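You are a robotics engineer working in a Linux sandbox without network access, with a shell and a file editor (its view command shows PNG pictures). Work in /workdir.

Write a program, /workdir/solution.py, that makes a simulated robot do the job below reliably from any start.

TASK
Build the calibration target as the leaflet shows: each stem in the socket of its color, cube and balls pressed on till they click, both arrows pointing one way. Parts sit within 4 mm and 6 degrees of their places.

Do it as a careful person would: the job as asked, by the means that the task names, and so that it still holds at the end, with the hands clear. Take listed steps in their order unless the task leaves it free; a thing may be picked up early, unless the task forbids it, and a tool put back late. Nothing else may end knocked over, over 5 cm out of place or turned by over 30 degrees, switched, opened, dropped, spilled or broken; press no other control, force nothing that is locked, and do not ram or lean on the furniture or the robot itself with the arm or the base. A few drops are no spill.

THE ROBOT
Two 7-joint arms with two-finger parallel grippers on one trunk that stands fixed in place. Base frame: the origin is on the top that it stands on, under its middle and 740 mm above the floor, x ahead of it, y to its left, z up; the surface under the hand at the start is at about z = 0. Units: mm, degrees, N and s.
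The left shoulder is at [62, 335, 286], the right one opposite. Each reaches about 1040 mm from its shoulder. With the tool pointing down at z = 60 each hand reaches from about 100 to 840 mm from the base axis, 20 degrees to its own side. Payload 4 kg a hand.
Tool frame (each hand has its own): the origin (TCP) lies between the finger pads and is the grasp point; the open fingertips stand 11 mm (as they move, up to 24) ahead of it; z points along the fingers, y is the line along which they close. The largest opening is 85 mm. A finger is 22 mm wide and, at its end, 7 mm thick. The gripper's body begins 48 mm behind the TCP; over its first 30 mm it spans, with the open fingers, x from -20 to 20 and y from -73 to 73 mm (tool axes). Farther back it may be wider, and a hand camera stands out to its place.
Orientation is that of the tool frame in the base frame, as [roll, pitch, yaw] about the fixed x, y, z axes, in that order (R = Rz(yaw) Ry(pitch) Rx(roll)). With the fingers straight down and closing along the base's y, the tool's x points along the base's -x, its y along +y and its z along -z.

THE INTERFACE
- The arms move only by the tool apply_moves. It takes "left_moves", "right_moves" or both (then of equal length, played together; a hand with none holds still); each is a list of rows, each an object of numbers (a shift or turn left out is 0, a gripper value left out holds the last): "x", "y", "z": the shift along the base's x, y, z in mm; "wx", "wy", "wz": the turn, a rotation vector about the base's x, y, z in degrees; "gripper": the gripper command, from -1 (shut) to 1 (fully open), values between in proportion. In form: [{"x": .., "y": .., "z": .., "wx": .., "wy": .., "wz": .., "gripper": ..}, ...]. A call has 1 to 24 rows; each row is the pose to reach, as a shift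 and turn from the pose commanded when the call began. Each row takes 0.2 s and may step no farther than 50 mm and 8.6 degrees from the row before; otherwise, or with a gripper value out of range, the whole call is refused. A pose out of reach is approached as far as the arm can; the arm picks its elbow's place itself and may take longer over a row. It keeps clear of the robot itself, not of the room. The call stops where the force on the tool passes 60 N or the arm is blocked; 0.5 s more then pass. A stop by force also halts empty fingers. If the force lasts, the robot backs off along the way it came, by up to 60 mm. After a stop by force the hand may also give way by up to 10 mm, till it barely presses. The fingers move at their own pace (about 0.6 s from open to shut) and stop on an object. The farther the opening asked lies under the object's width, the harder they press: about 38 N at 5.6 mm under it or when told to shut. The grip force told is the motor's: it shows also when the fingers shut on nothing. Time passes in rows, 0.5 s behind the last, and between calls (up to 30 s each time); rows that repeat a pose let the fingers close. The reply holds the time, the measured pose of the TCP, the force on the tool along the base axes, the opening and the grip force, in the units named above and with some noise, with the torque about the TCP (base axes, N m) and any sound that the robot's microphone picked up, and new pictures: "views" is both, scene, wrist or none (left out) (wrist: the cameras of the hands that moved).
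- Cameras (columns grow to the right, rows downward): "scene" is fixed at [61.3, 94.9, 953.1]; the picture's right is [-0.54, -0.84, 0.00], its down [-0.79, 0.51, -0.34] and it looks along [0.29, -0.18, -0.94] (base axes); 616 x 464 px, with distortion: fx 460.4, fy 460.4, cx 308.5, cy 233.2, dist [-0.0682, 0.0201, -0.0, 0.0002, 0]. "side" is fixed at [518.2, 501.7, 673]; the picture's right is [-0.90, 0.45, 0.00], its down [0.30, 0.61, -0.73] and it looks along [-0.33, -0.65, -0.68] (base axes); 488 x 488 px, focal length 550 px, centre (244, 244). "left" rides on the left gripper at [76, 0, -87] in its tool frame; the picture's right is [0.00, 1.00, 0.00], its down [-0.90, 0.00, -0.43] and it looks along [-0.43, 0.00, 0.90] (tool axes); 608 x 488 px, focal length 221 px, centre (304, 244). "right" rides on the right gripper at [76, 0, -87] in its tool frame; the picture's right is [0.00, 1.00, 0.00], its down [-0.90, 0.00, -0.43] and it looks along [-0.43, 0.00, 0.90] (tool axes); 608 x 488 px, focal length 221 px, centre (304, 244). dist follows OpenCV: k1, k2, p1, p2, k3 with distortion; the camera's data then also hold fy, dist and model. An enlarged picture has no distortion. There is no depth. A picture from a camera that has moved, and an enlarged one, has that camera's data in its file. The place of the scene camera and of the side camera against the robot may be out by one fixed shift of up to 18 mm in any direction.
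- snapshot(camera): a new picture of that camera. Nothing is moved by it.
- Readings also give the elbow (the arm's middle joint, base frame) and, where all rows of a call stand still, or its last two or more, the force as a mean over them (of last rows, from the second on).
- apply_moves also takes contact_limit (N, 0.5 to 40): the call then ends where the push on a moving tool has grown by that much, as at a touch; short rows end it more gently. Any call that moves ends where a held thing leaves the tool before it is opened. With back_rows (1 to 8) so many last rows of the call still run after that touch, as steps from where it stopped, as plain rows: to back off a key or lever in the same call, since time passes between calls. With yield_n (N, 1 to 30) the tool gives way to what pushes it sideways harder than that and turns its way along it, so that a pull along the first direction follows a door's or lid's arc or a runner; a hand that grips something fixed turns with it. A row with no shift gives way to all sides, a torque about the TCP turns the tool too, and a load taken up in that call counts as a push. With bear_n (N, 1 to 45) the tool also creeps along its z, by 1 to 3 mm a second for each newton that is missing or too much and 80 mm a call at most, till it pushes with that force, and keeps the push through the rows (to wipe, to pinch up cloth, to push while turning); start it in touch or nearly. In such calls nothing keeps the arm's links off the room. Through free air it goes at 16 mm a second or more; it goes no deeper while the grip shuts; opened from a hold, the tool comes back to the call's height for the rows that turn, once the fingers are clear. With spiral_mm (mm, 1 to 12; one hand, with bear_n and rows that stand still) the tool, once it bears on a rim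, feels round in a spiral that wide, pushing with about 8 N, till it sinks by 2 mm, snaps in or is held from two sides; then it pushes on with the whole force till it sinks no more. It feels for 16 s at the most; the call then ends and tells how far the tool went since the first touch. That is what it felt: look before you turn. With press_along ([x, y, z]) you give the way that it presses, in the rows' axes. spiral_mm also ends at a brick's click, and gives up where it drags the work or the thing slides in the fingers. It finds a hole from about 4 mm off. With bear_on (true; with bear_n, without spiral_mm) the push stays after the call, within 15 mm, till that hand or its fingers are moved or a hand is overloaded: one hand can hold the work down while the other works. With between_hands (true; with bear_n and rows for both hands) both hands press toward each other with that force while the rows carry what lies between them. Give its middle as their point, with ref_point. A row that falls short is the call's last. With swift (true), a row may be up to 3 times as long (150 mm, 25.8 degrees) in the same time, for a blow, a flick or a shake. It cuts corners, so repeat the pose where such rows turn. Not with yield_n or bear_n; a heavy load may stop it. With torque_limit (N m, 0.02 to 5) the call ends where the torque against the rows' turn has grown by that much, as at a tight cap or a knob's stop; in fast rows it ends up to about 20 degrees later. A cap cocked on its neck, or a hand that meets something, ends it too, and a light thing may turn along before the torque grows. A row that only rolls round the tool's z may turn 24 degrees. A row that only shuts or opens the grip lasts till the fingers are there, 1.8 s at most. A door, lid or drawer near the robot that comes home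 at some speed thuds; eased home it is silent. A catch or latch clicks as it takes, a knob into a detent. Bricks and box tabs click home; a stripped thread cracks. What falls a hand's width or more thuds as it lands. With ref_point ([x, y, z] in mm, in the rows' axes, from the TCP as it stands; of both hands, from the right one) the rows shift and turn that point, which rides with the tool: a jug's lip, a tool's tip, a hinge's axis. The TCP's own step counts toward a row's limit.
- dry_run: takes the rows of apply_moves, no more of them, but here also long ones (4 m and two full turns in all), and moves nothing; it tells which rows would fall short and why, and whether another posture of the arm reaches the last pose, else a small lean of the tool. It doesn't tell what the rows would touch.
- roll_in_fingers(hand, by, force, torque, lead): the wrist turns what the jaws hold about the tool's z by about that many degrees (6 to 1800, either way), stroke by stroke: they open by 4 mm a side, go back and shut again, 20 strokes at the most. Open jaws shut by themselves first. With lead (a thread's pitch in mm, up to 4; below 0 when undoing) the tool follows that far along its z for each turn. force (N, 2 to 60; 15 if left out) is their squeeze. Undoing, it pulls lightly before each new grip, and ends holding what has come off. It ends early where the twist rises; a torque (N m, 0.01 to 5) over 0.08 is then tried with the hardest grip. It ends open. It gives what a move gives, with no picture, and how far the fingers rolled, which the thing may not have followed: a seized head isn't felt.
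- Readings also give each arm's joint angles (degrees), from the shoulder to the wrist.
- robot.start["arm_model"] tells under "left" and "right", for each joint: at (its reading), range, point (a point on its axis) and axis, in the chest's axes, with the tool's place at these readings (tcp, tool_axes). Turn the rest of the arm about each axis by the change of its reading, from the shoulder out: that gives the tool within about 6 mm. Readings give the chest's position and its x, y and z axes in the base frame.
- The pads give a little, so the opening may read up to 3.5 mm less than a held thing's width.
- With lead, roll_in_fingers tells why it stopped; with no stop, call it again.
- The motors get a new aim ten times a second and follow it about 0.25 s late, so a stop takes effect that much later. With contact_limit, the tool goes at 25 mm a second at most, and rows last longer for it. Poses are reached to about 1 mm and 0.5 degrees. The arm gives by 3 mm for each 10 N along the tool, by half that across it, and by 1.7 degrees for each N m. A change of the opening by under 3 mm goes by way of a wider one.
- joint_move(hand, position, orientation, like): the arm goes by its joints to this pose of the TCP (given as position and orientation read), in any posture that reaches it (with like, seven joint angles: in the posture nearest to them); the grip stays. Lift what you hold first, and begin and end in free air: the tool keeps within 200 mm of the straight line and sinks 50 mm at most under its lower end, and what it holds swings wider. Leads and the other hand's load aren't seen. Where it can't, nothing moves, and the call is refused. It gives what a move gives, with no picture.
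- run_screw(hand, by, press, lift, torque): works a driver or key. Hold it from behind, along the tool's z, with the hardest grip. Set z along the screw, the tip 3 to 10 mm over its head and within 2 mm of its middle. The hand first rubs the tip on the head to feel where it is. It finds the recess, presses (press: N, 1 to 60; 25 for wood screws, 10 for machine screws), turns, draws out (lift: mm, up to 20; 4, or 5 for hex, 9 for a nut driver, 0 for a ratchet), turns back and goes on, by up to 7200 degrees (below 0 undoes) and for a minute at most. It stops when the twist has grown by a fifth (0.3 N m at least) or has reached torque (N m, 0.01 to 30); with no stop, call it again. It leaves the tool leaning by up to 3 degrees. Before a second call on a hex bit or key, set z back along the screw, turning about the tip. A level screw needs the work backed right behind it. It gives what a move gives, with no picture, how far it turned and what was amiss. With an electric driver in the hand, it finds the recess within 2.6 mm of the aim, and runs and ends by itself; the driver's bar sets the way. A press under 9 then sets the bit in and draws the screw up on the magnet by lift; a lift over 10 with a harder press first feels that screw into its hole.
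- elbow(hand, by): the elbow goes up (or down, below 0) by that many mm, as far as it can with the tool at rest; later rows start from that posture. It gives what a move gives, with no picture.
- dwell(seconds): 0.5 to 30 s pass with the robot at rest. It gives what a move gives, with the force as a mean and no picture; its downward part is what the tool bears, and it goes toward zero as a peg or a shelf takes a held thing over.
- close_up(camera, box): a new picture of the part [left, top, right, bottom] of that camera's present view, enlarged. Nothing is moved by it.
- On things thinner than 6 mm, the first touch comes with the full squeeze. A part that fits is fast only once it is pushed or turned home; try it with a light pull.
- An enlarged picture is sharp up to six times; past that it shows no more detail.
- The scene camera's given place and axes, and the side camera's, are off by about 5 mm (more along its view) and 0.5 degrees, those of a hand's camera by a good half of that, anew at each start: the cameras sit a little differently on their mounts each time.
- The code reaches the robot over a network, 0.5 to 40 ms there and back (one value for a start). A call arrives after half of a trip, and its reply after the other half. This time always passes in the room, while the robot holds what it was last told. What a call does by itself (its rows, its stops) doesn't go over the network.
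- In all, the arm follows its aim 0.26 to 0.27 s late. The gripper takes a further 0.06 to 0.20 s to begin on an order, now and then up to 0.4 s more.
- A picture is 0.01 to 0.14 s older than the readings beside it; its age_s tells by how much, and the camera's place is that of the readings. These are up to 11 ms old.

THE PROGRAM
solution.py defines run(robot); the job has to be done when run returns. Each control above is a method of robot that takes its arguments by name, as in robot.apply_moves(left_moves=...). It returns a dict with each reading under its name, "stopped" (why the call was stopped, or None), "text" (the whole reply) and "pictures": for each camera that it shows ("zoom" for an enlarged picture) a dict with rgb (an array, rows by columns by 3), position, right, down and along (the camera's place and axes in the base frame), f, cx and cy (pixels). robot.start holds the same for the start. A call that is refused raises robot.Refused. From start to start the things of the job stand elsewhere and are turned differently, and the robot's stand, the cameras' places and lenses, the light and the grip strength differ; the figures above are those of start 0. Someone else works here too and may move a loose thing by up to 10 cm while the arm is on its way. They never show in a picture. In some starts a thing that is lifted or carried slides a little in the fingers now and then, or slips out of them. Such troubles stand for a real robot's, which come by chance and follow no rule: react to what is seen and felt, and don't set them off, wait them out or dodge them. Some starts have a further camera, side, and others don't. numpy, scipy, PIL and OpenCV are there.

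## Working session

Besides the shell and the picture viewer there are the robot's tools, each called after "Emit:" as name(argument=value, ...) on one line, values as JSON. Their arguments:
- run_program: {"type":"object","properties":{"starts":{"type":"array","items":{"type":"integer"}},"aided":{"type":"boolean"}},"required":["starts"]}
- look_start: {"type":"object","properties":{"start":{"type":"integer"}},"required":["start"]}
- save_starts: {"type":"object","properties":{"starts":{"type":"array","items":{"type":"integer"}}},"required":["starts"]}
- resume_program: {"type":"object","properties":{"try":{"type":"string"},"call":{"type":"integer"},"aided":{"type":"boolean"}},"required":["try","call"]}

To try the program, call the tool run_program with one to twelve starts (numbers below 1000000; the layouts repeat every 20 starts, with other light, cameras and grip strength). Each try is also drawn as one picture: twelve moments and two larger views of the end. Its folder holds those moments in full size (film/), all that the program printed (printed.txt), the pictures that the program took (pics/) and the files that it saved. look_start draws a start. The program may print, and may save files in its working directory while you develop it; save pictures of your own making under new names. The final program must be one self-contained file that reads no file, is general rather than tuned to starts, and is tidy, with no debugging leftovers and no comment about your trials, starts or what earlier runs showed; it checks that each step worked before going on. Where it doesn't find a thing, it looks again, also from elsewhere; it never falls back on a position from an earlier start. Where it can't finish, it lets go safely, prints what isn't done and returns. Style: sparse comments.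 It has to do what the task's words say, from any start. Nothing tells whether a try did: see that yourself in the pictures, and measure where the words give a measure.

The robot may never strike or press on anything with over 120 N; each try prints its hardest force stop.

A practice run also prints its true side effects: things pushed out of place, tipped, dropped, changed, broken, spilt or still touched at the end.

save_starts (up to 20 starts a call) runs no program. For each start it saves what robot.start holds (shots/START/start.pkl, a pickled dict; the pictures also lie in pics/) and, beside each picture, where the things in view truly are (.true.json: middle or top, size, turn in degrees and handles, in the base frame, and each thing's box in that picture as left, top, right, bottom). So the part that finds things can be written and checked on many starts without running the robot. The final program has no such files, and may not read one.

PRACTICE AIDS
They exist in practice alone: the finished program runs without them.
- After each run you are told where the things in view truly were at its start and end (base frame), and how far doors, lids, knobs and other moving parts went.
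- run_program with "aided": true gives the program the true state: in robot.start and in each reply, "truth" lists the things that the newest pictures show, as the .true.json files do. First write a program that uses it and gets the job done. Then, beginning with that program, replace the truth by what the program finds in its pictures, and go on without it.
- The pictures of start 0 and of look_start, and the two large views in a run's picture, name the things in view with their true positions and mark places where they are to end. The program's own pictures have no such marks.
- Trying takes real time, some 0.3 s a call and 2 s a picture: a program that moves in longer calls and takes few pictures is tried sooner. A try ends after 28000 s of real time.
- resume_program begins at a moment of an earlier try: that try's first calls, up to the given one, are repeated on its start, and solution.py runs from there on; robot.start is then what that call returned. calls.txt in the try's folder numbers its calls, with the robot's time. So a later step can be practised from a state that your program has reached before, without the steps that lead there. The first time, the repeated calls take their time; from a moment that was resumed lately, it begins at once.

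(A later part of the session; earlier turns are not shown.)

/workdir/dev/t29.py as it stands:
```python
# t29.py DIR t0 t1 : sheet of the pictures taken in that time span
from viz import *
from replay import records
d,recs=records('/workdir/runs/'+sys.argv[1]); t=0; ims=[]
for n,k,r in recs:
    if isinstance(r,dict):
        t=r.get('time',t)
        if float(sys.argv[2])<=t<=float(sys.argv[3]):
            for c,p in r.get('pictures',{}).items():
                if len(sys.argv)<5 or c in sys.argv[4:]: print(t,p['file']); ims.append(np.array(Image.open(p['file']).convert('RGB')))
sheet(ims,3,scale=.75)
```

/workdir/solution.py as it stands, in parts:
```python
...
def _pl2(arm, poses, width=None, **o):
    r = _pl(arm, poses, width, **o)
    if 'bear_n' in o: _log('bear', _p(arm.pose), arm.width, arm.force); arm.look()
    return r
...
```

```bash
cd /workdir; cp -r dev/src dev/src_049; cut -c1-165 runs/049_start255/log.txt | grep -v "survey base" | head -32; cd dev; python3 t29.py 049_start255 490 520 left right
```

```text
  [473] examine (324.5 36.7 14.6 y0.0 l0.5) axis 147 sup [0.44, 0.82, 0.93] TRUE (array([ 0.6,  0.2, -0.1]), 0)
  [473] on base [ -2.7 -38.8  30.1]
  [481] base (328.7 74.9 -0.0 y-2.1 l0.0) True sup [0.71]
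  [488] left (325.1 74.6 61.9 y-2.3 l0.4) F [-0.6  0.8 -0.5] w 45.2 ['TOUCH']
  [490] bear (325.1 74.7 61.4 y-2.3 l0.7) 51.5 [0.1 1.1 4.4]
  [491] bear (325.4 74.2 60.2 y-2.4 l0.4) 58.0 [-1.1  1.1  5.8]
  [492] bear (325.3 74.9 58.4 y-2.4 l0.2) 65.2 [-1.   1.1  5. ]
  [494] bear (325.4 73.8 57.2 y-2.4 l0.7) 71.7 [-0.4  0.7  5.1]
  [495] bear (325.3 73.7 55.9 y-2.4 l0.6) 79.3 [-0.8  0.7  4.8]
  [497] bear (324.9 74.2 54.0 y-2.5 l0.4) 85.5 [-1.  -0.5  4.6]
  [499] raked ('left', '(-4.4 -14.9 57.1 y-0.3 l0.3)')
  [515] examine (323.5 21.8 14.5 y-0.0 l0.2) axis -127 sup [0.9, 0.86, 0.46] TRUE (array([0.6, 0.2, 0. ]), 0)
  [515] on base [ -3.3 -53.3  30. ]
  [520] base (328.7 74.8 -0.0 y-2.3 l0.0) True sup [0.73]
  [534] bear (324.6 75.0 34.8 y-2.0 l0.2) 51.3 [-0.9 -0.4  5.2]
  [536] bear (324.4 74.9 33.3 y-1.9 l0.1) 58.0 [0.1 0.7 6. ]
  [537] bear (324.3 75.4 31.5 y-1.9 l0.0) 65.7 [-1.4  0.3  6.9]
  [539] bear (324.3 75.2 29.6 y-1.9 l0.0) 71.9 [0.1 0.6 5.8]
  [541] bear (325.0 74.5 27.3 y-1.9 l0.0) 78.6 [-0.1  1.1  7.2]
  [542] bear (325.1 75.8 25.8 y-1.9 l0.4) 85.1 [1.  1.2 5.2]
  [545] raked ('left', '(-4.2 -12.5 29.3 y0.4 l0.5)')
  [572] examine (324.8 -4.7 14.1 y-0.0 l0.3) axis -161 sup [0.76, 0.9, 0.89] TRUE (array([ 0.3, -0.3,  0.4]), 0)
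  [572] on base [ -0.9 -79.7  29.6]
  [572] plan ball on the blue stem right (323.8 -8.0 42.9 y75.0 l22.0) height 176 2 goal (278.8 26.8 132.0 y27.7 l0.0)
  [591] held moved [ 0. -0. -0.] [-0. -0. -0.] sup [0.86, 0.65, 0.84, 0.84, 0.84] TRUE (array([ 0.3, -0.2, -0. ]), 0)
  [591] fetched [-0.2  0.   0.  -0.   0.  -0. ] sup [0.84, 0.84, 0.84] w 23.0 TRUE (array([ 0.5, -0.3, 25.4]), 0)
  [594] base (328.7 75.1 -0.0 y-2.7 l0.0) True sup [0.8]
  [595] held moved [-0.  -0.   0.1] [-0. -0. -0.] sup [0.87, 0.85, 0.85, 0.85, 0.85] TRUE (array([-0.2, -0.1, -0.1]), 1)
  [595] align (277.7 24.2 160.7 y72.6 l21.9) change [ 0.2 -0.4  0.1  0.  -0.   0. ] sup [0.46]
  [601] right (278.8 24.9 160.8 y72.3 l22.0) F [ 1.  -0.2  1.9] w 23.0 ['heard: snap', 'TOUCH']
  [601] press True [ 1.1  0.7  0.1  0.1 -0.1 -0.3]
  [604] seated True 0.89 [ 0.  -0.1  0.1  0.1  0.   0. ]
491.1 /workdir/runs/049_start255/pics/485_left.png
492.4 /workdir/runs/049_start255/pics/487_left.png
493.8 /workdir/runs/049_start255/pics/489_left.png
495.2 /workdir/runs/049_start255/pics/491_left.png
496.6 /workdir/runs/049_start255/pics/493_left.png
506.0 /workdir/runs/049_start255/pics/500_left.png
510.6 /workdir/runs/049_start255/pics/505_left.png
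514.6 /workdir/runs/049_start255/pics/511_left.png
520.0 /workdir/runs/049_start255/pics/515_left.png
```

View /workdir/dev/m.png

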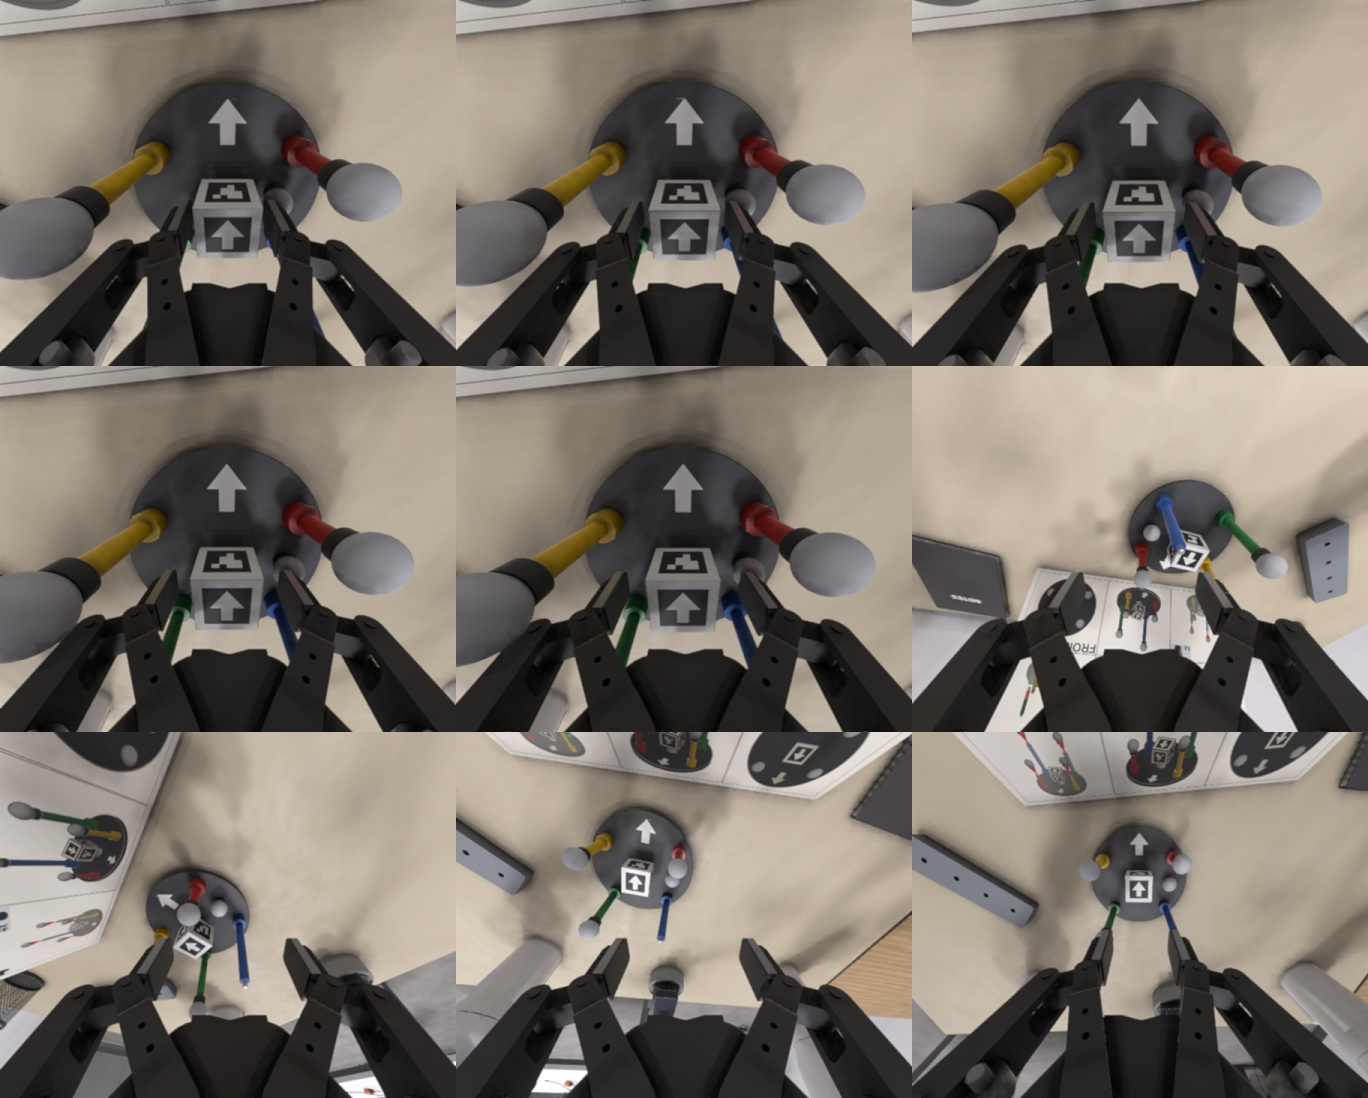

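```bash
cd /workdir/dev; sed -i 's/; arm.look()$//' disc_drop.py.txt nodrop.py.txt; ./build.sh dev/src/80_debug.py dev/disc_drop.py.txt
```

```text
(no output)
```

Emit:
run_program(starts=[262,263,264,265,266,267,268,269,270,271], aided=true)

```text
start 262: the program ran to its end; ended at 555 s after 483 calls; force stops 0; side effects: none; picture: runs/050_start262/film.png
truly, at the start (base frame, mm): target base middle [230.0, 87.0, 23.0], turned 149.0 degrees; green stem middle [483.0, 280.0, 58.0], turned -124.0 degrees; red stem middle [455.0, 238.0, 38.0], turned -124.0 degrees; blue stem middle [428.0, 197.0, 68.0], turned -124.0 degrees; yellow stem middle [400.0, 155.0, 48.0], turned -124.0 degrees; marker ball middle [439.0, 41.0, 16.0], turned -92.0 degrees; marker ball middle [175.0, -265.0, 16.0], turned 19.0 degrees; marker ball middle [177.0, -87.0, 16.0], turned 123.0 degrees; marker ball middle [191.0, -156.0, 16.0], turned -116.0 degrees; code cube middle [137.0, -208.0, 20.0], turned -149.0 degrees; leaflet middle [493.0, -169.0, 133.0], turned -138.0 degrees; stem holder middle [442.0, 218.0, 11.0], turned -124.0 degrees; pen pot middle [781.0, 138.0, 49.0], turned -135.0 degrees
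truly, at the end (base frame, mm): target base middle [230.0, 87.0, 23.0], turned 149.0 degrees; green stem middle [164.0, 66.0, 68.0], turned -125.0 degrees; red stem middle [299.0, 93.0, 48.0], turned -81.0 degrees; blue stem middle [248.0, 20.0, 78.0], turned -125.0 degrees; yellow stem middle [196.0, 147.0, 58.0], turned -125.0 degrees; marker ball middle [299.0, 93.0, 88.0], turned -94.0 degrees; marker ball middle [164.0, 66.0, 128.0], turned 92.0 degrees; marker ball middle [248.0, 20.0, 148.0], turned 67.0 degrees; marker ball middle [196.0, 147.0, 108.0], turned -117.0 degrees; code cube middle [230.0, 87.0, 54.0], turned 149.0 degrees; leaflet middle [493.0, -169.0, 133.0], turned -138.0 degrees; stem holder middle [441.0, 218.0, 11.0], turned -123.0 degrees; notebook middle [202.0, -442.0, 7.0], turned -141.0 degrees
The target is built.

start 263: the program ran to its end; ended at 1502 s after 1183 calls; force stops 0; side effects: none; picture: runs/050_start263/film.png
truly, at the start (base frame, mm): target base middle [202.0, 10.0, 23.0], turned 102.0 degrees; green stem middle [200.0, 360.0, 58.0], turned -103.0 degrees; red stem middle [189.0, 311.0, 38.0], turned -103.0 degrees; blue stem middle [177.0, 263.0, 68.0], turned -103.0 degrees; yellow stem middle [165.0, 214.0, 48.0], turned -103.0 degrees; marker ball middle [136.0, -224.0, 16.0], turned 71.0 degrees; marker ball middle [357.0, -235.0, 16.0], turned -32.0 degrees; marker ball middle [348.0, -34.0, 16.0], turned -33.0 degrees; marker ball middle [359.0, -291.0, 16.0], turned -77.0 degrees; code cube middle [199.0, -237.0, 20.0], turned -141.0 degrees; leaflet middle [511.0, -6.0, 133.0], turned -91.0 degrees; notebook middle [505.0, -420.0, 7.0], turned -96.0 degrees; pen pot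 middle [505.0, 400.0, 49.0], turned -90.0 degrees; stem holder middle [183.0, 287.0, 11.0], turned -103.0 degrees
truly, at the end (base frame, mm): target base middle [202.0, 10.0, 23.0], turned 102.0 degrees; green stem middle [141.0, 44.0, 68.0], turned -106.0 degrees; red stem middle [252.0, -37.0, 48.0], turned -150.0 degrees; blue stem middle [165.0, -49.0, 78.0], turned -107.0 degrees; yellow stem middle [222.0, 75.0, 58.0], turned -99.0 degrees; marker ball middle [141.0, 44.0, 128.0], turned 53.0 degrees; marker ball middle [222.0, 75.0, 108.0], turned -24.0 degrees; marker ball middle [252.0, -37.0, 88.0], turned -35.0 degrees; marker ball middle [188.0, 41.0, 30.0], turned 179.0 degrees; code cube middle [202.0, 10.0, 54.0], turned 102.0 degrees; pen pot middle [505.0, 400.0, 49.0], turned -90.0 degrees; notebook middle [505.0, -420.0, 7.0], turned -96.0 degrees; stem holder middle [183.0, 287.0, 11.0], turned -103.0 degrees
Not done: ball on the blue stem

start 264: the program ran to its end; ended at 521 s after 438 calls; force stops 0; side effects: none; picture: runs/050_start264/film.png
truly, at the start (base frame, mm): target base middle [223.0, -65.0, 23.0], turned -82.0 degrees; green stem middle [181.0, 240.0, 58.0], turned -60.0 degrees; red stem middle [206.0, 197.0, 38.0], turned -60.0 degrees; blue stem middle [231.0, 154.0, 68.0], turned -60.0 degrees; yellow stem middle [256.0, 110.0, 48.0], turned -60.0 degrees; marker ball middle [14.0, -127.0, 16.0], turned -32.0 degrees; marker ball middle [82.0, 7.0, 16.0], turned 57.0 degrees; marker ball middle [328.0, -281.0, 16.0], turned -91.0 degrees; marker ball middle [273.0, -202.0, 16.0], turned 44.0 degrees; code cube middle [194.0, -276.0, 20.0], turned 100.0 degrees; pen pot middle [455.0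, 350.0, 49.0], turned -90.0 degrees; leaflet middle [450.0, -6.0, 133.0], turned -89.0 degrees; stem holder middle [219.0, 175.0, 11.0], turned -60.0 degrees; notebook middle [455.0, -470.0, 7.0], turned -96.0 degrees
truly, at the end (base frame, mm): target base middle [223.0, -65.0, 23.0], turned -82.0 degrees; green stem middle [282.0, -103.0, 68.0], turned -67.0 degrees; red stem middle [176.0, -15.0, 48.0], turned -67.0 degrees; blue stem middle [264.0, -9.0, 78.0], turned -67.0 degrees; yellow stem middle [198.0, -129.0, 58.0], turned -52.0 degrees; marker ball middle [282.0, -103.0, 128.0], turned -69.0 degrees; marker ball middle [264.0, -9.0, 148.0], turned -25.0 degrees; marker ball middle [198.0, -129.0, 108.0], turned -116.0 degrees; marker ball middle [176.0, -15.0, 88.0], turned 38.0 degrees; code cube middle [223.0, -65.0, 54.0], turned -82.0 degrees; pen pot middle [455.0, 350.0, 49.0], turned -90.0 degrees; notebook middle [455.0, -470.0, 7.0], turned -96.0 degrees
The target is built.

start 265: the program ran to its end; ended at 532 s after 463 calls; force stops 0; side effects: none; picture: runs/050_start265/film.png
truly, at the start (base frame, mm): target base middle [330.0, -57.0, 23.0], turned 72.0 degrees; green stem middle [212.0, 267.0, 58.0], turned -51.0 degrees; red stem middle [243.0, 228.0, 38.0], turned -51.0 degrees; blue stem middle [274.0, 189.0, 68.0], turned -51.0 degrees; yellow stem middle [305.0, 150.0, 48.0], turned -51.0 degrees; marker ball middle [313.0, -247.0, 16.0], turned -135.0 degrees; marker ball middle [440.0, -292.0, 16.0], turned -52.0 degrees; marker ball middle [362.0, -242.0, 16.0], turned -7.0 degrees; marker ball middle [398.0, -425.0, 16.0], turned 79.0 degrees; code cube middle [306.0, -445.0, 20.0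], turned 74.0 degrees; leaflet middle [616.0, -81.0, 133.0], turned -93.0 degrees; notebook middle [605.0, -470.0, 7.0], turned -96.0 degrees; stem holder middle [258.0, 209.0, 11.0], turned -51.0 degrees; pen pot middle [605.0, 350.0, 49.0], turned -90.0 degrees; parts bin middle [605.0, -770.0, 63.0], turned -88.0 degrees
truly, at the end (base frame, mm): target base middle [330.0, -57.0, 23.0], turned 72.0 degrees; green stem middle [295.0, 2.0, 68.0], turned -54.0 degrees; red stem middle [350.0, -123.0, 48.0], turned -55.0 degrees; blue stem middle [269.0, -90.0, 78.0], turned -54.0 degrees; yellow stem middle [381.0, -11.0, 58.0], turned -54.0 degrees; marker ball middle [350.0, -123.0, 88.0], turned -138.0 degrees; marker ball middle [295.0, 2.0, 128.0], turned -55.0 degrees; marker ball middle [381.0, -11.0, 108.0], turned 15.0 degrees; marker ball middle [269.0, -90.0, 148.0], turned 133.0 degrees; code cube middle [330.0, -57.0, 54.0], turned 72.0 degrees; pen pot middle [605.0, 350.0, 49.0], turned -90.0 degrees; notebook middle [605.0, -470.0, 7.0], turned -96.0 degrees; stem holder middle [258.0, 208.0, 11.0], turned -51.0 degrees
The target is built.

start 266: the program ran to its end; ended at 616 s after 515 calls; force stops 0; side effects: none; picture: runs/050_start266/film.png
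truly, at the start (base frame, mm): target base middle [281.0, -50.0, 23.0], turned 91.0 degrees; green stem middle [238.0, 260.0, 58.0], turned -112.0 degrees; red stem middle [219.0, 213.0, 38.0], turned -112.0 degrees; blue stem middle [200.0, 167.0, 68.0], turned -112.0 degrees; yellow stem middle [181.0, 121.0, 48.0], turned -112.0 degrees; marker ball middle [139.0, -57.0, 16.0], turned 69.0 degrees; marker ball middle [68.0, -180.0, 16.0], turned -163.0 degrees; marker ball middle [319.0, -294.0, 16.0], turned 82.0 degrees; marker ball middle [486.0, -284.0, 16.0], turned 127.0 degrees; code cube middle [390.0, -222.0, 20.0], turned -164.0 degrees; notebook middle [555.0, -420.0, 7.0], turned -96.0 degrees; leaflet middle [560.0, 66.0, 133.0], turned -92.0 degrees; stem holder middle [209.0, 190.0, 11.0], turned -112.0 degrees; pen pot middle [555.0, 400.0, 49.0], turned -90.0 degrees; parts bin middle [555.0, -720.0, 63.0], turned -88.0 degrees
truly, at the end (base frame, mm): target base middle [281.0, -50.0, 23.0], turned 91.0 degrees; green stem middle [229.0, -4.0, 68.0], turned -112.0 degrees; red stem middle [322.0, -105.0, 48.0], turned -97.0 degrees; blue stem middle [234.0, -101.0, 78.0], turned -112.0 degrees; yellow stem middle [315.0, 11.0, 58.0], turned -112.0 degrees; marker ball middle [234.0, -101.0, 148.0], turned -164.0 degrees; marker ball middle [322.0, -105.0, 88.0], turned -159.0 degrees; marker ball middle [315.0, 11.0, 108.0], turned 82.0 degrees; marker ball middle [229.0, -4.0, 128.0], turned 127.0 degrees; code cube middle [281.0, -50.0, 54.0], turned 91.0 degrees; pen pot middle [555.0, 400.0, 49.0], turned -90.0 degrees; notebook middle [555.0, -420.0, 7.0], turned -96.0 degrees
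The target is built.

start 267: the program ran to its end; ended at 711 s after 597 calls; force stops 0; side effects: none; picture: runs/050_start267/film.png
truly, at the start (base frame, mm): target base middle [358.0, 10.0, 23.0], turned -167.0 degrees; green stem middle [263.0, 334.0, 58.0], turned -100.0 degrees; red stem middle [255.0, 285.0, 38.0], turned -100.0 degrees; blue stem middle [247.0, 236.0, 68.0], turned -100.0 degrees; yellow stem middle [238.0, 186.0, 48.0], turned -100.0 degrees; marker ball middle [266.0, -133.0, 16.0], turned -12.0 degrees; marker ball middle [216.0, -248.0, 16.0], turned 106.0 degrees; marker ball middle [385.0, -135.0, 16.0], turned 123.0 degrees; marker ball middle [326.0, -251.0, 16.0], turned -100.0 degrees; code cube middle [448.0, -229.0, 20.0], turned -58.0 degrees; leaflet middle [612.0, -13.0, 133.0], turned -88.0 degrees; stem holder middle [251.0, 260.0, 11.0], turned -100.0 degrees; notebook middle [605.0, -420.0, 7.0], turned -96.0 degrees; pen pot middle [605.0, 400.0, 49.0], turned -90.0 degrees
truly, at the end (base frame, mm): target base middle [358.0, 10.0, 23.0], turned -167.0 degrees; green stem middle [325.0, -51.0, 68.0], turned -101.0 degrees; red stem middle [403.0, 62.0, 48.0], turned -101.0 degrees; blue stem middle [418.0, -25.0, 78.0], turned -72.0 degrees; yellow stem middle [292.0, 29.0, 58.0], turned -101.0 degrees; marker ball middle [403.0, 62.0, 88.0], turned -14.0 degrees; marker ball middle [418.0, -25.0, 148.0], turned 83.0 degrees; marker ball middle [292.0, 29.0, 108.0], turned 121.0 degrees; marker ball middle [325.0, -51.0, 128.0], turned -144.0 degrees; code cube middle [358.0, 10.0, 54.0], turned -167.0 degrees; pen pot middle [605.0, 400.0, 49.0], turned -90.0 degrees; notebook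 middle [605.0, -420.0, 7.0], turned -96.0 degrees; stem holder middle [251.0, 261.0, 11.0], turned -100.0 degrees
The target is built.

start 268: the program ran to its end; ended at 700 s after 583 calls; force stops 0; side effects: none; picture: runs/050_start268/film.png
truly, at the start (base frame, mm): target base middle [181.0, 57.0, 23.0], turned 162.0 degrees; green stem middle [268.0, 395.0, 58.0], turned -104.0 degrees; red stem middle [256.0, 346.0, 38.0], turned -104.0 degrees; blue stem middle [243.0, 298.0, 68.0], turned -104.0 degrees; yellow stem middle [231.0, 249.0, 48.0], turned -104.0 degrees; marker ball middle [424.0, -204.0, 16.0], turned -155.0 degrees; marker ball middle [221.0, -130.0, 16.0], turned -173.0 degrees; marker ball middle [172.0, -248.0, 16.0], turned 9.0 degrees; marker ball middle [323.0, -153.0, 16.0], turned -119.0 degrees; code cube middle [46.0, -187.0, 20.0], turned 58.0 degrees; leaflet middle [473.0, 62.0, 133.0], turned -89.0 degrees; pen pot middle [505.0, 450.0, 49.0], turned -90.0 degrees; stem holder middle [250.0, 322.0, 11.0], turned -104.0 degrees
truly, at the end (base frame, mm): target base middle [181.0, 57.0, 23.0], turned 162.0 degrees; green stem middle [121.0, 21.0, 68.0], turned -107.0 degrees; red stem middle [246.0, 78.0, 48.0], turned -137.0 degrees; blue stem middle [214.0, -4.0, 78.0], turned -137.0 degrees; yellow stem middle [134.0, 108.0, 58.0], turned -105.0 degrees; marker ball middle [121.0, 21.0, 128.0], turned -142.0 degrees; marker ball middle [246.0, 78.0, 88.0], turned -174.0 degrees; marker ball middle [134.0, 108.0, 108.0], turned 7.0 degrees; marker ball middle [214.0, -4.0, 148.0], turned -126.0 degrees; code cube middle [181.0, 57.0, 54.0], turned 162.0 degrees; pen pot middle [505.0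, 450.0, 49.0], turned -90.0 degrees; notebook middle [505.0, -370.0, 7.0], turned -96.0 degrees; stem holder middle [249.0, 321.0, 11.0], turned -105.0 degrees; leaflet middle [473.0, 62.0, 133.0], turned -89.0 degrees
The target is built.

start 269: the program ran to its end; ended at 901 s after 723 calls; force stops 0; side effects: none; picture: runs/050_start269/film.png
truly, at the start (base frame, mm): target base middle [328.0, -32.0, 23.0], turned -113.0 degrees; green stem middle [359.0, 339.0, 58.0], turned -90.0 degrees; red stem middle [359.0, 289.0, 38.0], turned -90.0 degrees; blue stem middle [359.0, 239.0, 68.0], turned -90.0 degrees; yellow stem middle [359.0, 189.0, 48.0], turned -90.0 degrees; marker ball middle [144.0, -230.0, 16.0], turned -162.0 degrees; marker ball middle [392.0, -209.0, 16.0], turned -95.0 degrees; marker ball middle [298.0, -272.0, 16.0], turned 108.0 degrees; marker ball middle [108.0, -145.0, 16.0], turned -74.0 degrees; code cube middle [278.0, -206.0, 20.0], turned -1.0 degrees; leaflet middle [567.0, 14.0, 133.0], turned -92.0 degrees; stem holder middle [359.0, 264.0, 11.0], turned -90.0 degrees; pen pot middle [555.0, 400.0, 49.0], turned -90.0 degrees; notebook middle [555.0, -420.0, 7.0], turned -96.0 degrees
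truly, at the end (base frame, mm): target base middle [328.0, -32.0, 23.0], turned -113.0 degrees; green stem middle [358.0, -94.0, 68.0], turned -84.0 degrees; red stem middle [313.0, 36.0, 48.0], turned -86.0 degrees; blue stem middle [392.0, -4.0, 78.0], turned -83.0 degrees; yellow stem middle [273.0, -74.0, 58.0], turned -84.0 degrees; marker ball middle [313.0, 36.0, 88.0], turned -156.0 degrees; marker ball middle [273.0, -74.0, 108.0], turned -87.0 degrees; marker ball middle [392.0, -4.0, 148.0], turned 128.0 degrees; marker ball middle [358.0, -94.0, 128.0], turned -82.0 degrees; code cube middle [328.0, -32.0, 54.0], turned -114.0 degrees; pen pot middle [555.0, 400.0, 49.0], turned -90.0 degrees; stem holder middle [359.0, 264.0, 11.0], turned -90.0 degrees; notebook middle [555.0, -420.0, 7.0], turned -96.0 degrees
The target is built.

start 270: the program ran to its end; ended at 1729 s after 1285 calls; force stops 0; side effects: none; picture: runs/050_start270/film.png
truly, at the start (base frame, mm): target base middle [209.0, -95.0, 23.0], turned 69.0 degrees; green stem middle [400.0, 239.0, 58.0], turned -68.0 degrees; red stem middle [419.0, 193.0, 38.0], turned -68.0 degrees; blue stem middle [437.0, 146.0, 68.0], turned -68.0 degrees; yellow stem middle [456.0, 100.0, 48.0], turned -68.0 degrees; marker ball middle [366.0, -91.0, 16.0], turned -76.0 degrees; marker ball middle [295.0, -293.0, 16.0], turned -180.0 degrees; marker ball middle [410.0, -205.0, 16.0], turned 155.0 degrees; marker ball middle [462.0, -445.0, 16.0], turned -3.0 degrees; code cube middle [361.0, -335.0, 20.0], turned -54.0 degrees; leaflet middle [622.0, -97.0, 133.0], turned -91.0 degrees; stem holder middle [428.0, 169.0, 11.0], turned -68.0 degrees; pen pot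 middle [605.0, 300.0, 49.0], turned -90.0 degrees; notebook middle [605.0, -520.0, 7.0], turned -96.0 degrees
truly, at the end (base frame, mm): target base middle [209.0, -95.0, 23.0], turned 69.0 degrees; green stem middle [176.0, -34.0, 68.0], turned -72.0 degrees; red stem middle [226.0, -161.0, 48.0], turned -74.0 degrees; blue stem middle [146.0, -125.0, 78.0], turned -74.0 degrees; yellow stem middle [261.0, -51.0, 58.0], turned -71.0 degrees; marker ball middle [261.0, -51.0, 108.0], turned -82.0 degrees; marker ball middle [226.0, -161.0, 88.0], turned 173.0 degrees; marker ball middle [176.0, -34.0, 128.0], turned 150.0 degrees; marker ball middle [213.0, -138.0, 30.0], turned -44.0 degrees; code cube middle [209.0, -95.0, 54.0], turned 68.0 degrees; pen pot middle [605.0, 300.0, 49.0], turned -90.0 degrees; stem holder middle [428.0, 169.0, 11.0], turned -68.0 degrees; notebook middle [605.0, -520.0, 7.0], turned -96.0 degrees
Not done: ball on the blue stem

start 271: the program ran to its end; ended at 581 s after 464 calls; force stops 0; side effects: none; picture: runs/050_start271/film.png
truly, at the start (base frame, mm): target base middle [348.0, 57.0, 23.0], turned -89.0 degrees; green stem middle [316.0, 395.0, 58.0], turned -96.0 degrees; red stem middle [311.0, 346.0, 38.0], turned -96.0 degrees; blue stem middle [305.0, 296.0, 68.0], turned -96.0 degrees; yellow stem middle [300.0, 246.0, 48.0], turned -96.0 degrees; marker ball middle [295.0, -98.0, 16.0], turned -151.0 degrees; marker ball middle [184.0, -186.0, 16.0], turned 110.0 degrees; marker ball middle [408.0, -106.0, 16.0], turned -9.0 degrees; marker ball middle [256.0, -327.0, 16.0], turned -47.0 degrees; code cube middle [84.0, -118.0, 20.0], turned -36.0 degrees; leaflet middle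 [552.0, 88.0, 133.0], turned -91.0 degrees; pen pot middle [555.0, 450.0, 49.0], turned -90.0 degrees; stem holder middle [308.0, 321.0, 11.0], turned -96.0 degrees; notebook middle [555.0, -370.0, 7.0], turned -96.0 degrees
truly, at the end (base frame, mm): target base middle [348.0, 57.0, 23.0], turned -89.0 degrees; green stem middle [401.0, 12.0, 68.0], turned -79.0 degrees; red stem middle [308.0, 113.0, 48.0], turned -96.0 degrees; blue stem middle [396.0, 107.0, 78.0], turned -140.0 degrees; yellow stem middle [315.0, -3.0, 58.0], turned -95.0 degrees; marker ball middle [396.0, 107.0, 148.0], turned -31.0 degrees; marker ball middle [308.0, 113.0, 88.0], turned 110.0 degrees; marker ball middle [401.0, 12.0, 128.0], turned -39.0 degrees; marker ball middle [315.0, -3.0, 108.0], turned -46.0 degrees; code cube middle [348.0, 57.0, 54.0], turned -89.0 degrees; pen pot middle [555.0, 450.0, 49.0], turned -90.0 degrees; stem holder middle [308.0, 321.0, 11.0], turned -96.0 degrees; notebook middle [555.0, -370.0, 7.0], turned -96.0 degrees; leaflet middle [555.0, 89.0, 133.0], turned -90.0 degrees
The target is built.
```

```bash
cd /workdir; ls dev dev/src; wc -l dev/src/*
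```

```text
dev:
build.sh
disc_drop.py.txt
dl.sh
e1.py
e2.py
e3.py
e4.py
e5.py
e6.py
e7.py
ed.py
ends.png
final_041.py
first.py
geo1.py
geo2.py
geo3.py
geo4.py
harvest.py
hs.py
kin.py
lint.py
log.txt
m.png
m1.png
mkcubes.py
mkraw314.py
mkresume.py
mont.py
nodrop.py.txt
old_20_arm.py
p1.py
p10.py
p11.py
p12.py
p13.py
p14.py
p15.py
p16.py
p17.py
p19.py
p2.py
p20.py
p3.py
p4.py
p5.py
p6.py
p7.py
p8.py
p9.py
raw.py
replay.py
retries.png
scenes0.png
scenes12.png
scenes18.png
scenes6.png
sets
sol.py
src
src_011
src_017
src_018
src_019
src_020
src_028
src_029
src_036
src_038
src_040
src_041
src_044
src_046
src_049
sumry.sh
t1.py
t10.py
t11.py
t12.py
t13.py
t14.py
t15.py
t16.py
t17.py
t18.py
t19.py
t2.py
t20.py
t21.py
t22.py
t23.py
t24.py
t25.py
t26.py
t27.py
t28.py
t29.py
t3.py
t30.py
t31.py
t32.py
t33.py
t34.py
t35.py
t36.py
t4.py
t40.py
t41.py
t42.py
t43.py
t44.py
t45.py
t46.py
t47.py
t48.py
t49.py
t5.py
t50.py
t51.py
t52.py
t6.py
t7.py
t8.py
t9.py
tr.py
viz.py
xl2.py
xlib.py

dev/src:
00_head.py
10_vision.py
15_find.py
20_arm.py
30_parts.py
40_job.py
80_debug.py
85_drop.py.txt
90_record.py
  112 dev/src/00_head.py
  311 dev/src/10_vision.py
  214 dev/src/15_find.py
  215 dev/src/20_arm.py
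  246 dev/src/30_parts.py
  803 dev/src/40_job.py
   61 dev/src/80_debug.py
   32 dev/src/85_drop.py.txt
   24 dev/src/90_record.py
 2018 total
```

```bash
cd /workdir; ls runs | tail -15; grep -nE "on base|bear|raked|not done|Not done|give|drop" runs/050_start263/log.txt | head -50; echo ------; grep -nE "on base|bear|raked|not done|Not done|give|drop" runs/050_start270/log.txt | head -50
```

```text
048_start258
048_start259
048_start260
048_start261
049_start255
050_start262
050_start263
050_start264
050_start265
050_start266
050_start267
050_start268
050_start269
050_start270
050_start271
123:  [439] on base [  -3.3 -424.9   15.5]
127:  [497] on base [  55.9 -406.5   11. ]
131:  [564] on base [  47.2 -204.    11.2]
136:  [639] on base [  93.4 -273.8   11.4]
147:[694] ball on the blue stem: (dropped on purpose)
212:[1502] Not done: ball on the blue stem
------
119:  [380] on base [ 348.9 -218.9   11.6]
130:[432] ball on the blue stem: (dropped on purpose)
142:  [562] on base [ 17.8 -37.2  30.1]
144:  [586] bear (204.4 -93.8 34.7 y-20.9 l0.0) 51.2 [-0.6  2.   7.2]
145:  [588] bear (204.3 -93.6 33.0 y-20.9 l0.0) 58.3 [0.  1.3 4. ]
146:  [589] bear (204.0 -93.4 31.7 y-20.9 l0.0) 64.9 [0.1 0.7 4.5]
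147:  [590] bear (204.0 -93.5 29.5 y-20.9 l0.0) 72.1 [-0.7  1.1  4.7]
148:  [592] bear (204.0 -93.6 27.3 y-20.9 l0.0) 78.8 [0.  1.1 5. ]
149:  [593] bear (204.2 -93.6 25.8 y-20.9 l0.1) 85.2 [-0.5  1.3  6.2]
150:  [597] raked ('left', '(-5.5 -14.3 30.7 y-0.1 l0.0)')
155:  [665] on base [ 18.8 -38.2  30.1]
162:  [717] on base [ 18.7 -38.2  30.2]
165:  [750] bear (204.0 -93.8 34.7 y-21.1 l0.1) 51.5 [-0.7  1.5  6. ]
166:  [751] bear (204.2 -93.8 33.5 y-21.1 l0.0) 58.4 [-0.9  1.4  4.9]
167:  [752] bear (204.2 -93.5 31.4 y-21.1 l0.0) 65.5 [-0.4  0.5  4.9]
168:  [754] bear (204.1 -93.4 29.6 y-21.1 l0.0) 71.9 [-0.4  0.6  4.7]
169:  [755] bear (204.1 -93.6 27.4 y-21.1 l0.0) 78.3 [-0.8  1.   5.7]
171:  [756] bear (204.3 -93.2 25.8 y-21.1 l0.1) 85.1 [-0.7  2.   4.6]
172:  [760] raked ('left', '(-4.3 -14.7 31.2 y-0.1 l0.0)')
177:  [829] on base [ 19.1 -37.8  30. ]
179:  [854] bear (204.4 -93.4 34.6 y-20.8 l0.1) 52.1 [-1.9  1.5  5.9]
180:  [855] bear (204.4 -93.1 33.3 y-20.8 l0.0) 58.1 [-0.8  1.1  4.7]
181:  [856] bear (204.6 -93.0 31.6 y-20.8 l0.0) 64.8 [-1.1  0.7  4.9]
182:  [858] bear (204.4 -92.9 29.7 y-20.8 l0.0) 71.9 [-0.2  1.7  4.2]
183:  [859] bear (204.4 -92.9 27.3 y-20.8 l0.0) 78.6 [-1.   1.4  5.4]
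184:  [860] bear (204.4 -93.2 25.9 y-20.8 l0.1) 84.9 [-0.3  0.9  4.4]
185:  [864] raked ('left', '(-4.1 -14.0 30.7 y0.1 l0.5)')
190:  [934] on base [ 19.4 -38.6  30.2]
192:  [960] bear (204.8 -94.2 34.8 y-21.3 l0.3) 51.9 [0.  1.2 6.5]
193:  [961] bear (204.7 -94.2 33.3 y-21.3 l0.2) 58.0 [0.  1.4 4.9]
194:  [962] bear (204.6 -94.1 31.6 y-21.3 l0.2) 65.5 [-0.4  0.7  5.7]
195:  [964] bear (204.4 -94.1 29.8 y-21.3 l0.1) 71.7 [0.  0.7 3.9]
196:  [966] bear (204.7 -94.3 27.2 y-21.2 l0.2) 79.2 [-0.5  1.5  7.7]
197:  [967] bear (204.7 -94.8 25.6 y-21.2 l0.3) 85.1 [0.2 1.7 4.7]
198:  [971] raked ('left', '(-3.5 -15.4 31.7 y-0.4 l0.1)')
206:  [1082] on base [ 19.  -38.6  30. ]
212:  [1118] on base [ 19.  -38.7  30.2]
215:  [1151] bear (205.2 -93.8 34.5 y-20.6 l0.1) 51.8 [-1.1  2.   6.1]
216:  [1152] bear (205.0 -94.0 33.3 y-20.6 l0.0) 58.1 [1.3 0.  4.3]
217:  [1154] bear (204.5 -93.5 31.6 y-20.6 l0.0) 65.7 [0.5 0.6 5.1]
218:  [1155] bear (204.4 -93.2 29.7 y-20.6 l0.0) 71.9 [0.  1.  5.4]
219:  [1156] bear (204.1 -93.5 27.1 y-20.6 l0.0) 78.8 [-0.8  1.3  6.9]
221:  [1158] bear (205.0 -93.6 25.7 y-20.6 l0.1) 85.2 [-1.5  1.3  6.4]
222:  [1162] raked ('left', '(-2.1 -13.4 30.4 y0.4 l0.1)')
227:  [1236] on base [ 19.8 -38.8  30.3]
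229:  [1263] bear (204.2 -92.7 34.9 y-21.1 l0.2) 51.7 [-0.2 -1.2  3.6]
230:  [1265] bear (204.2 -92.9 33.1 y-21.1 l0.1) 57.9 [-1.6  0.5  5. ]
231:  [1266] bear (204.9 -92.4 31.7 y-21.0 l0.1) 65.1 [-0.3  0.6  4.6]
232:  [1267] bear (205.0 -92.3 29.5 y-21.0 l0.0) 71.5 [-1.1  1.5  5.2]
233:  [1269] bear (204.9 -92.8 27.0 y-21.0 l0.1) 79.5 [-1.4  0.7  6.6]
```

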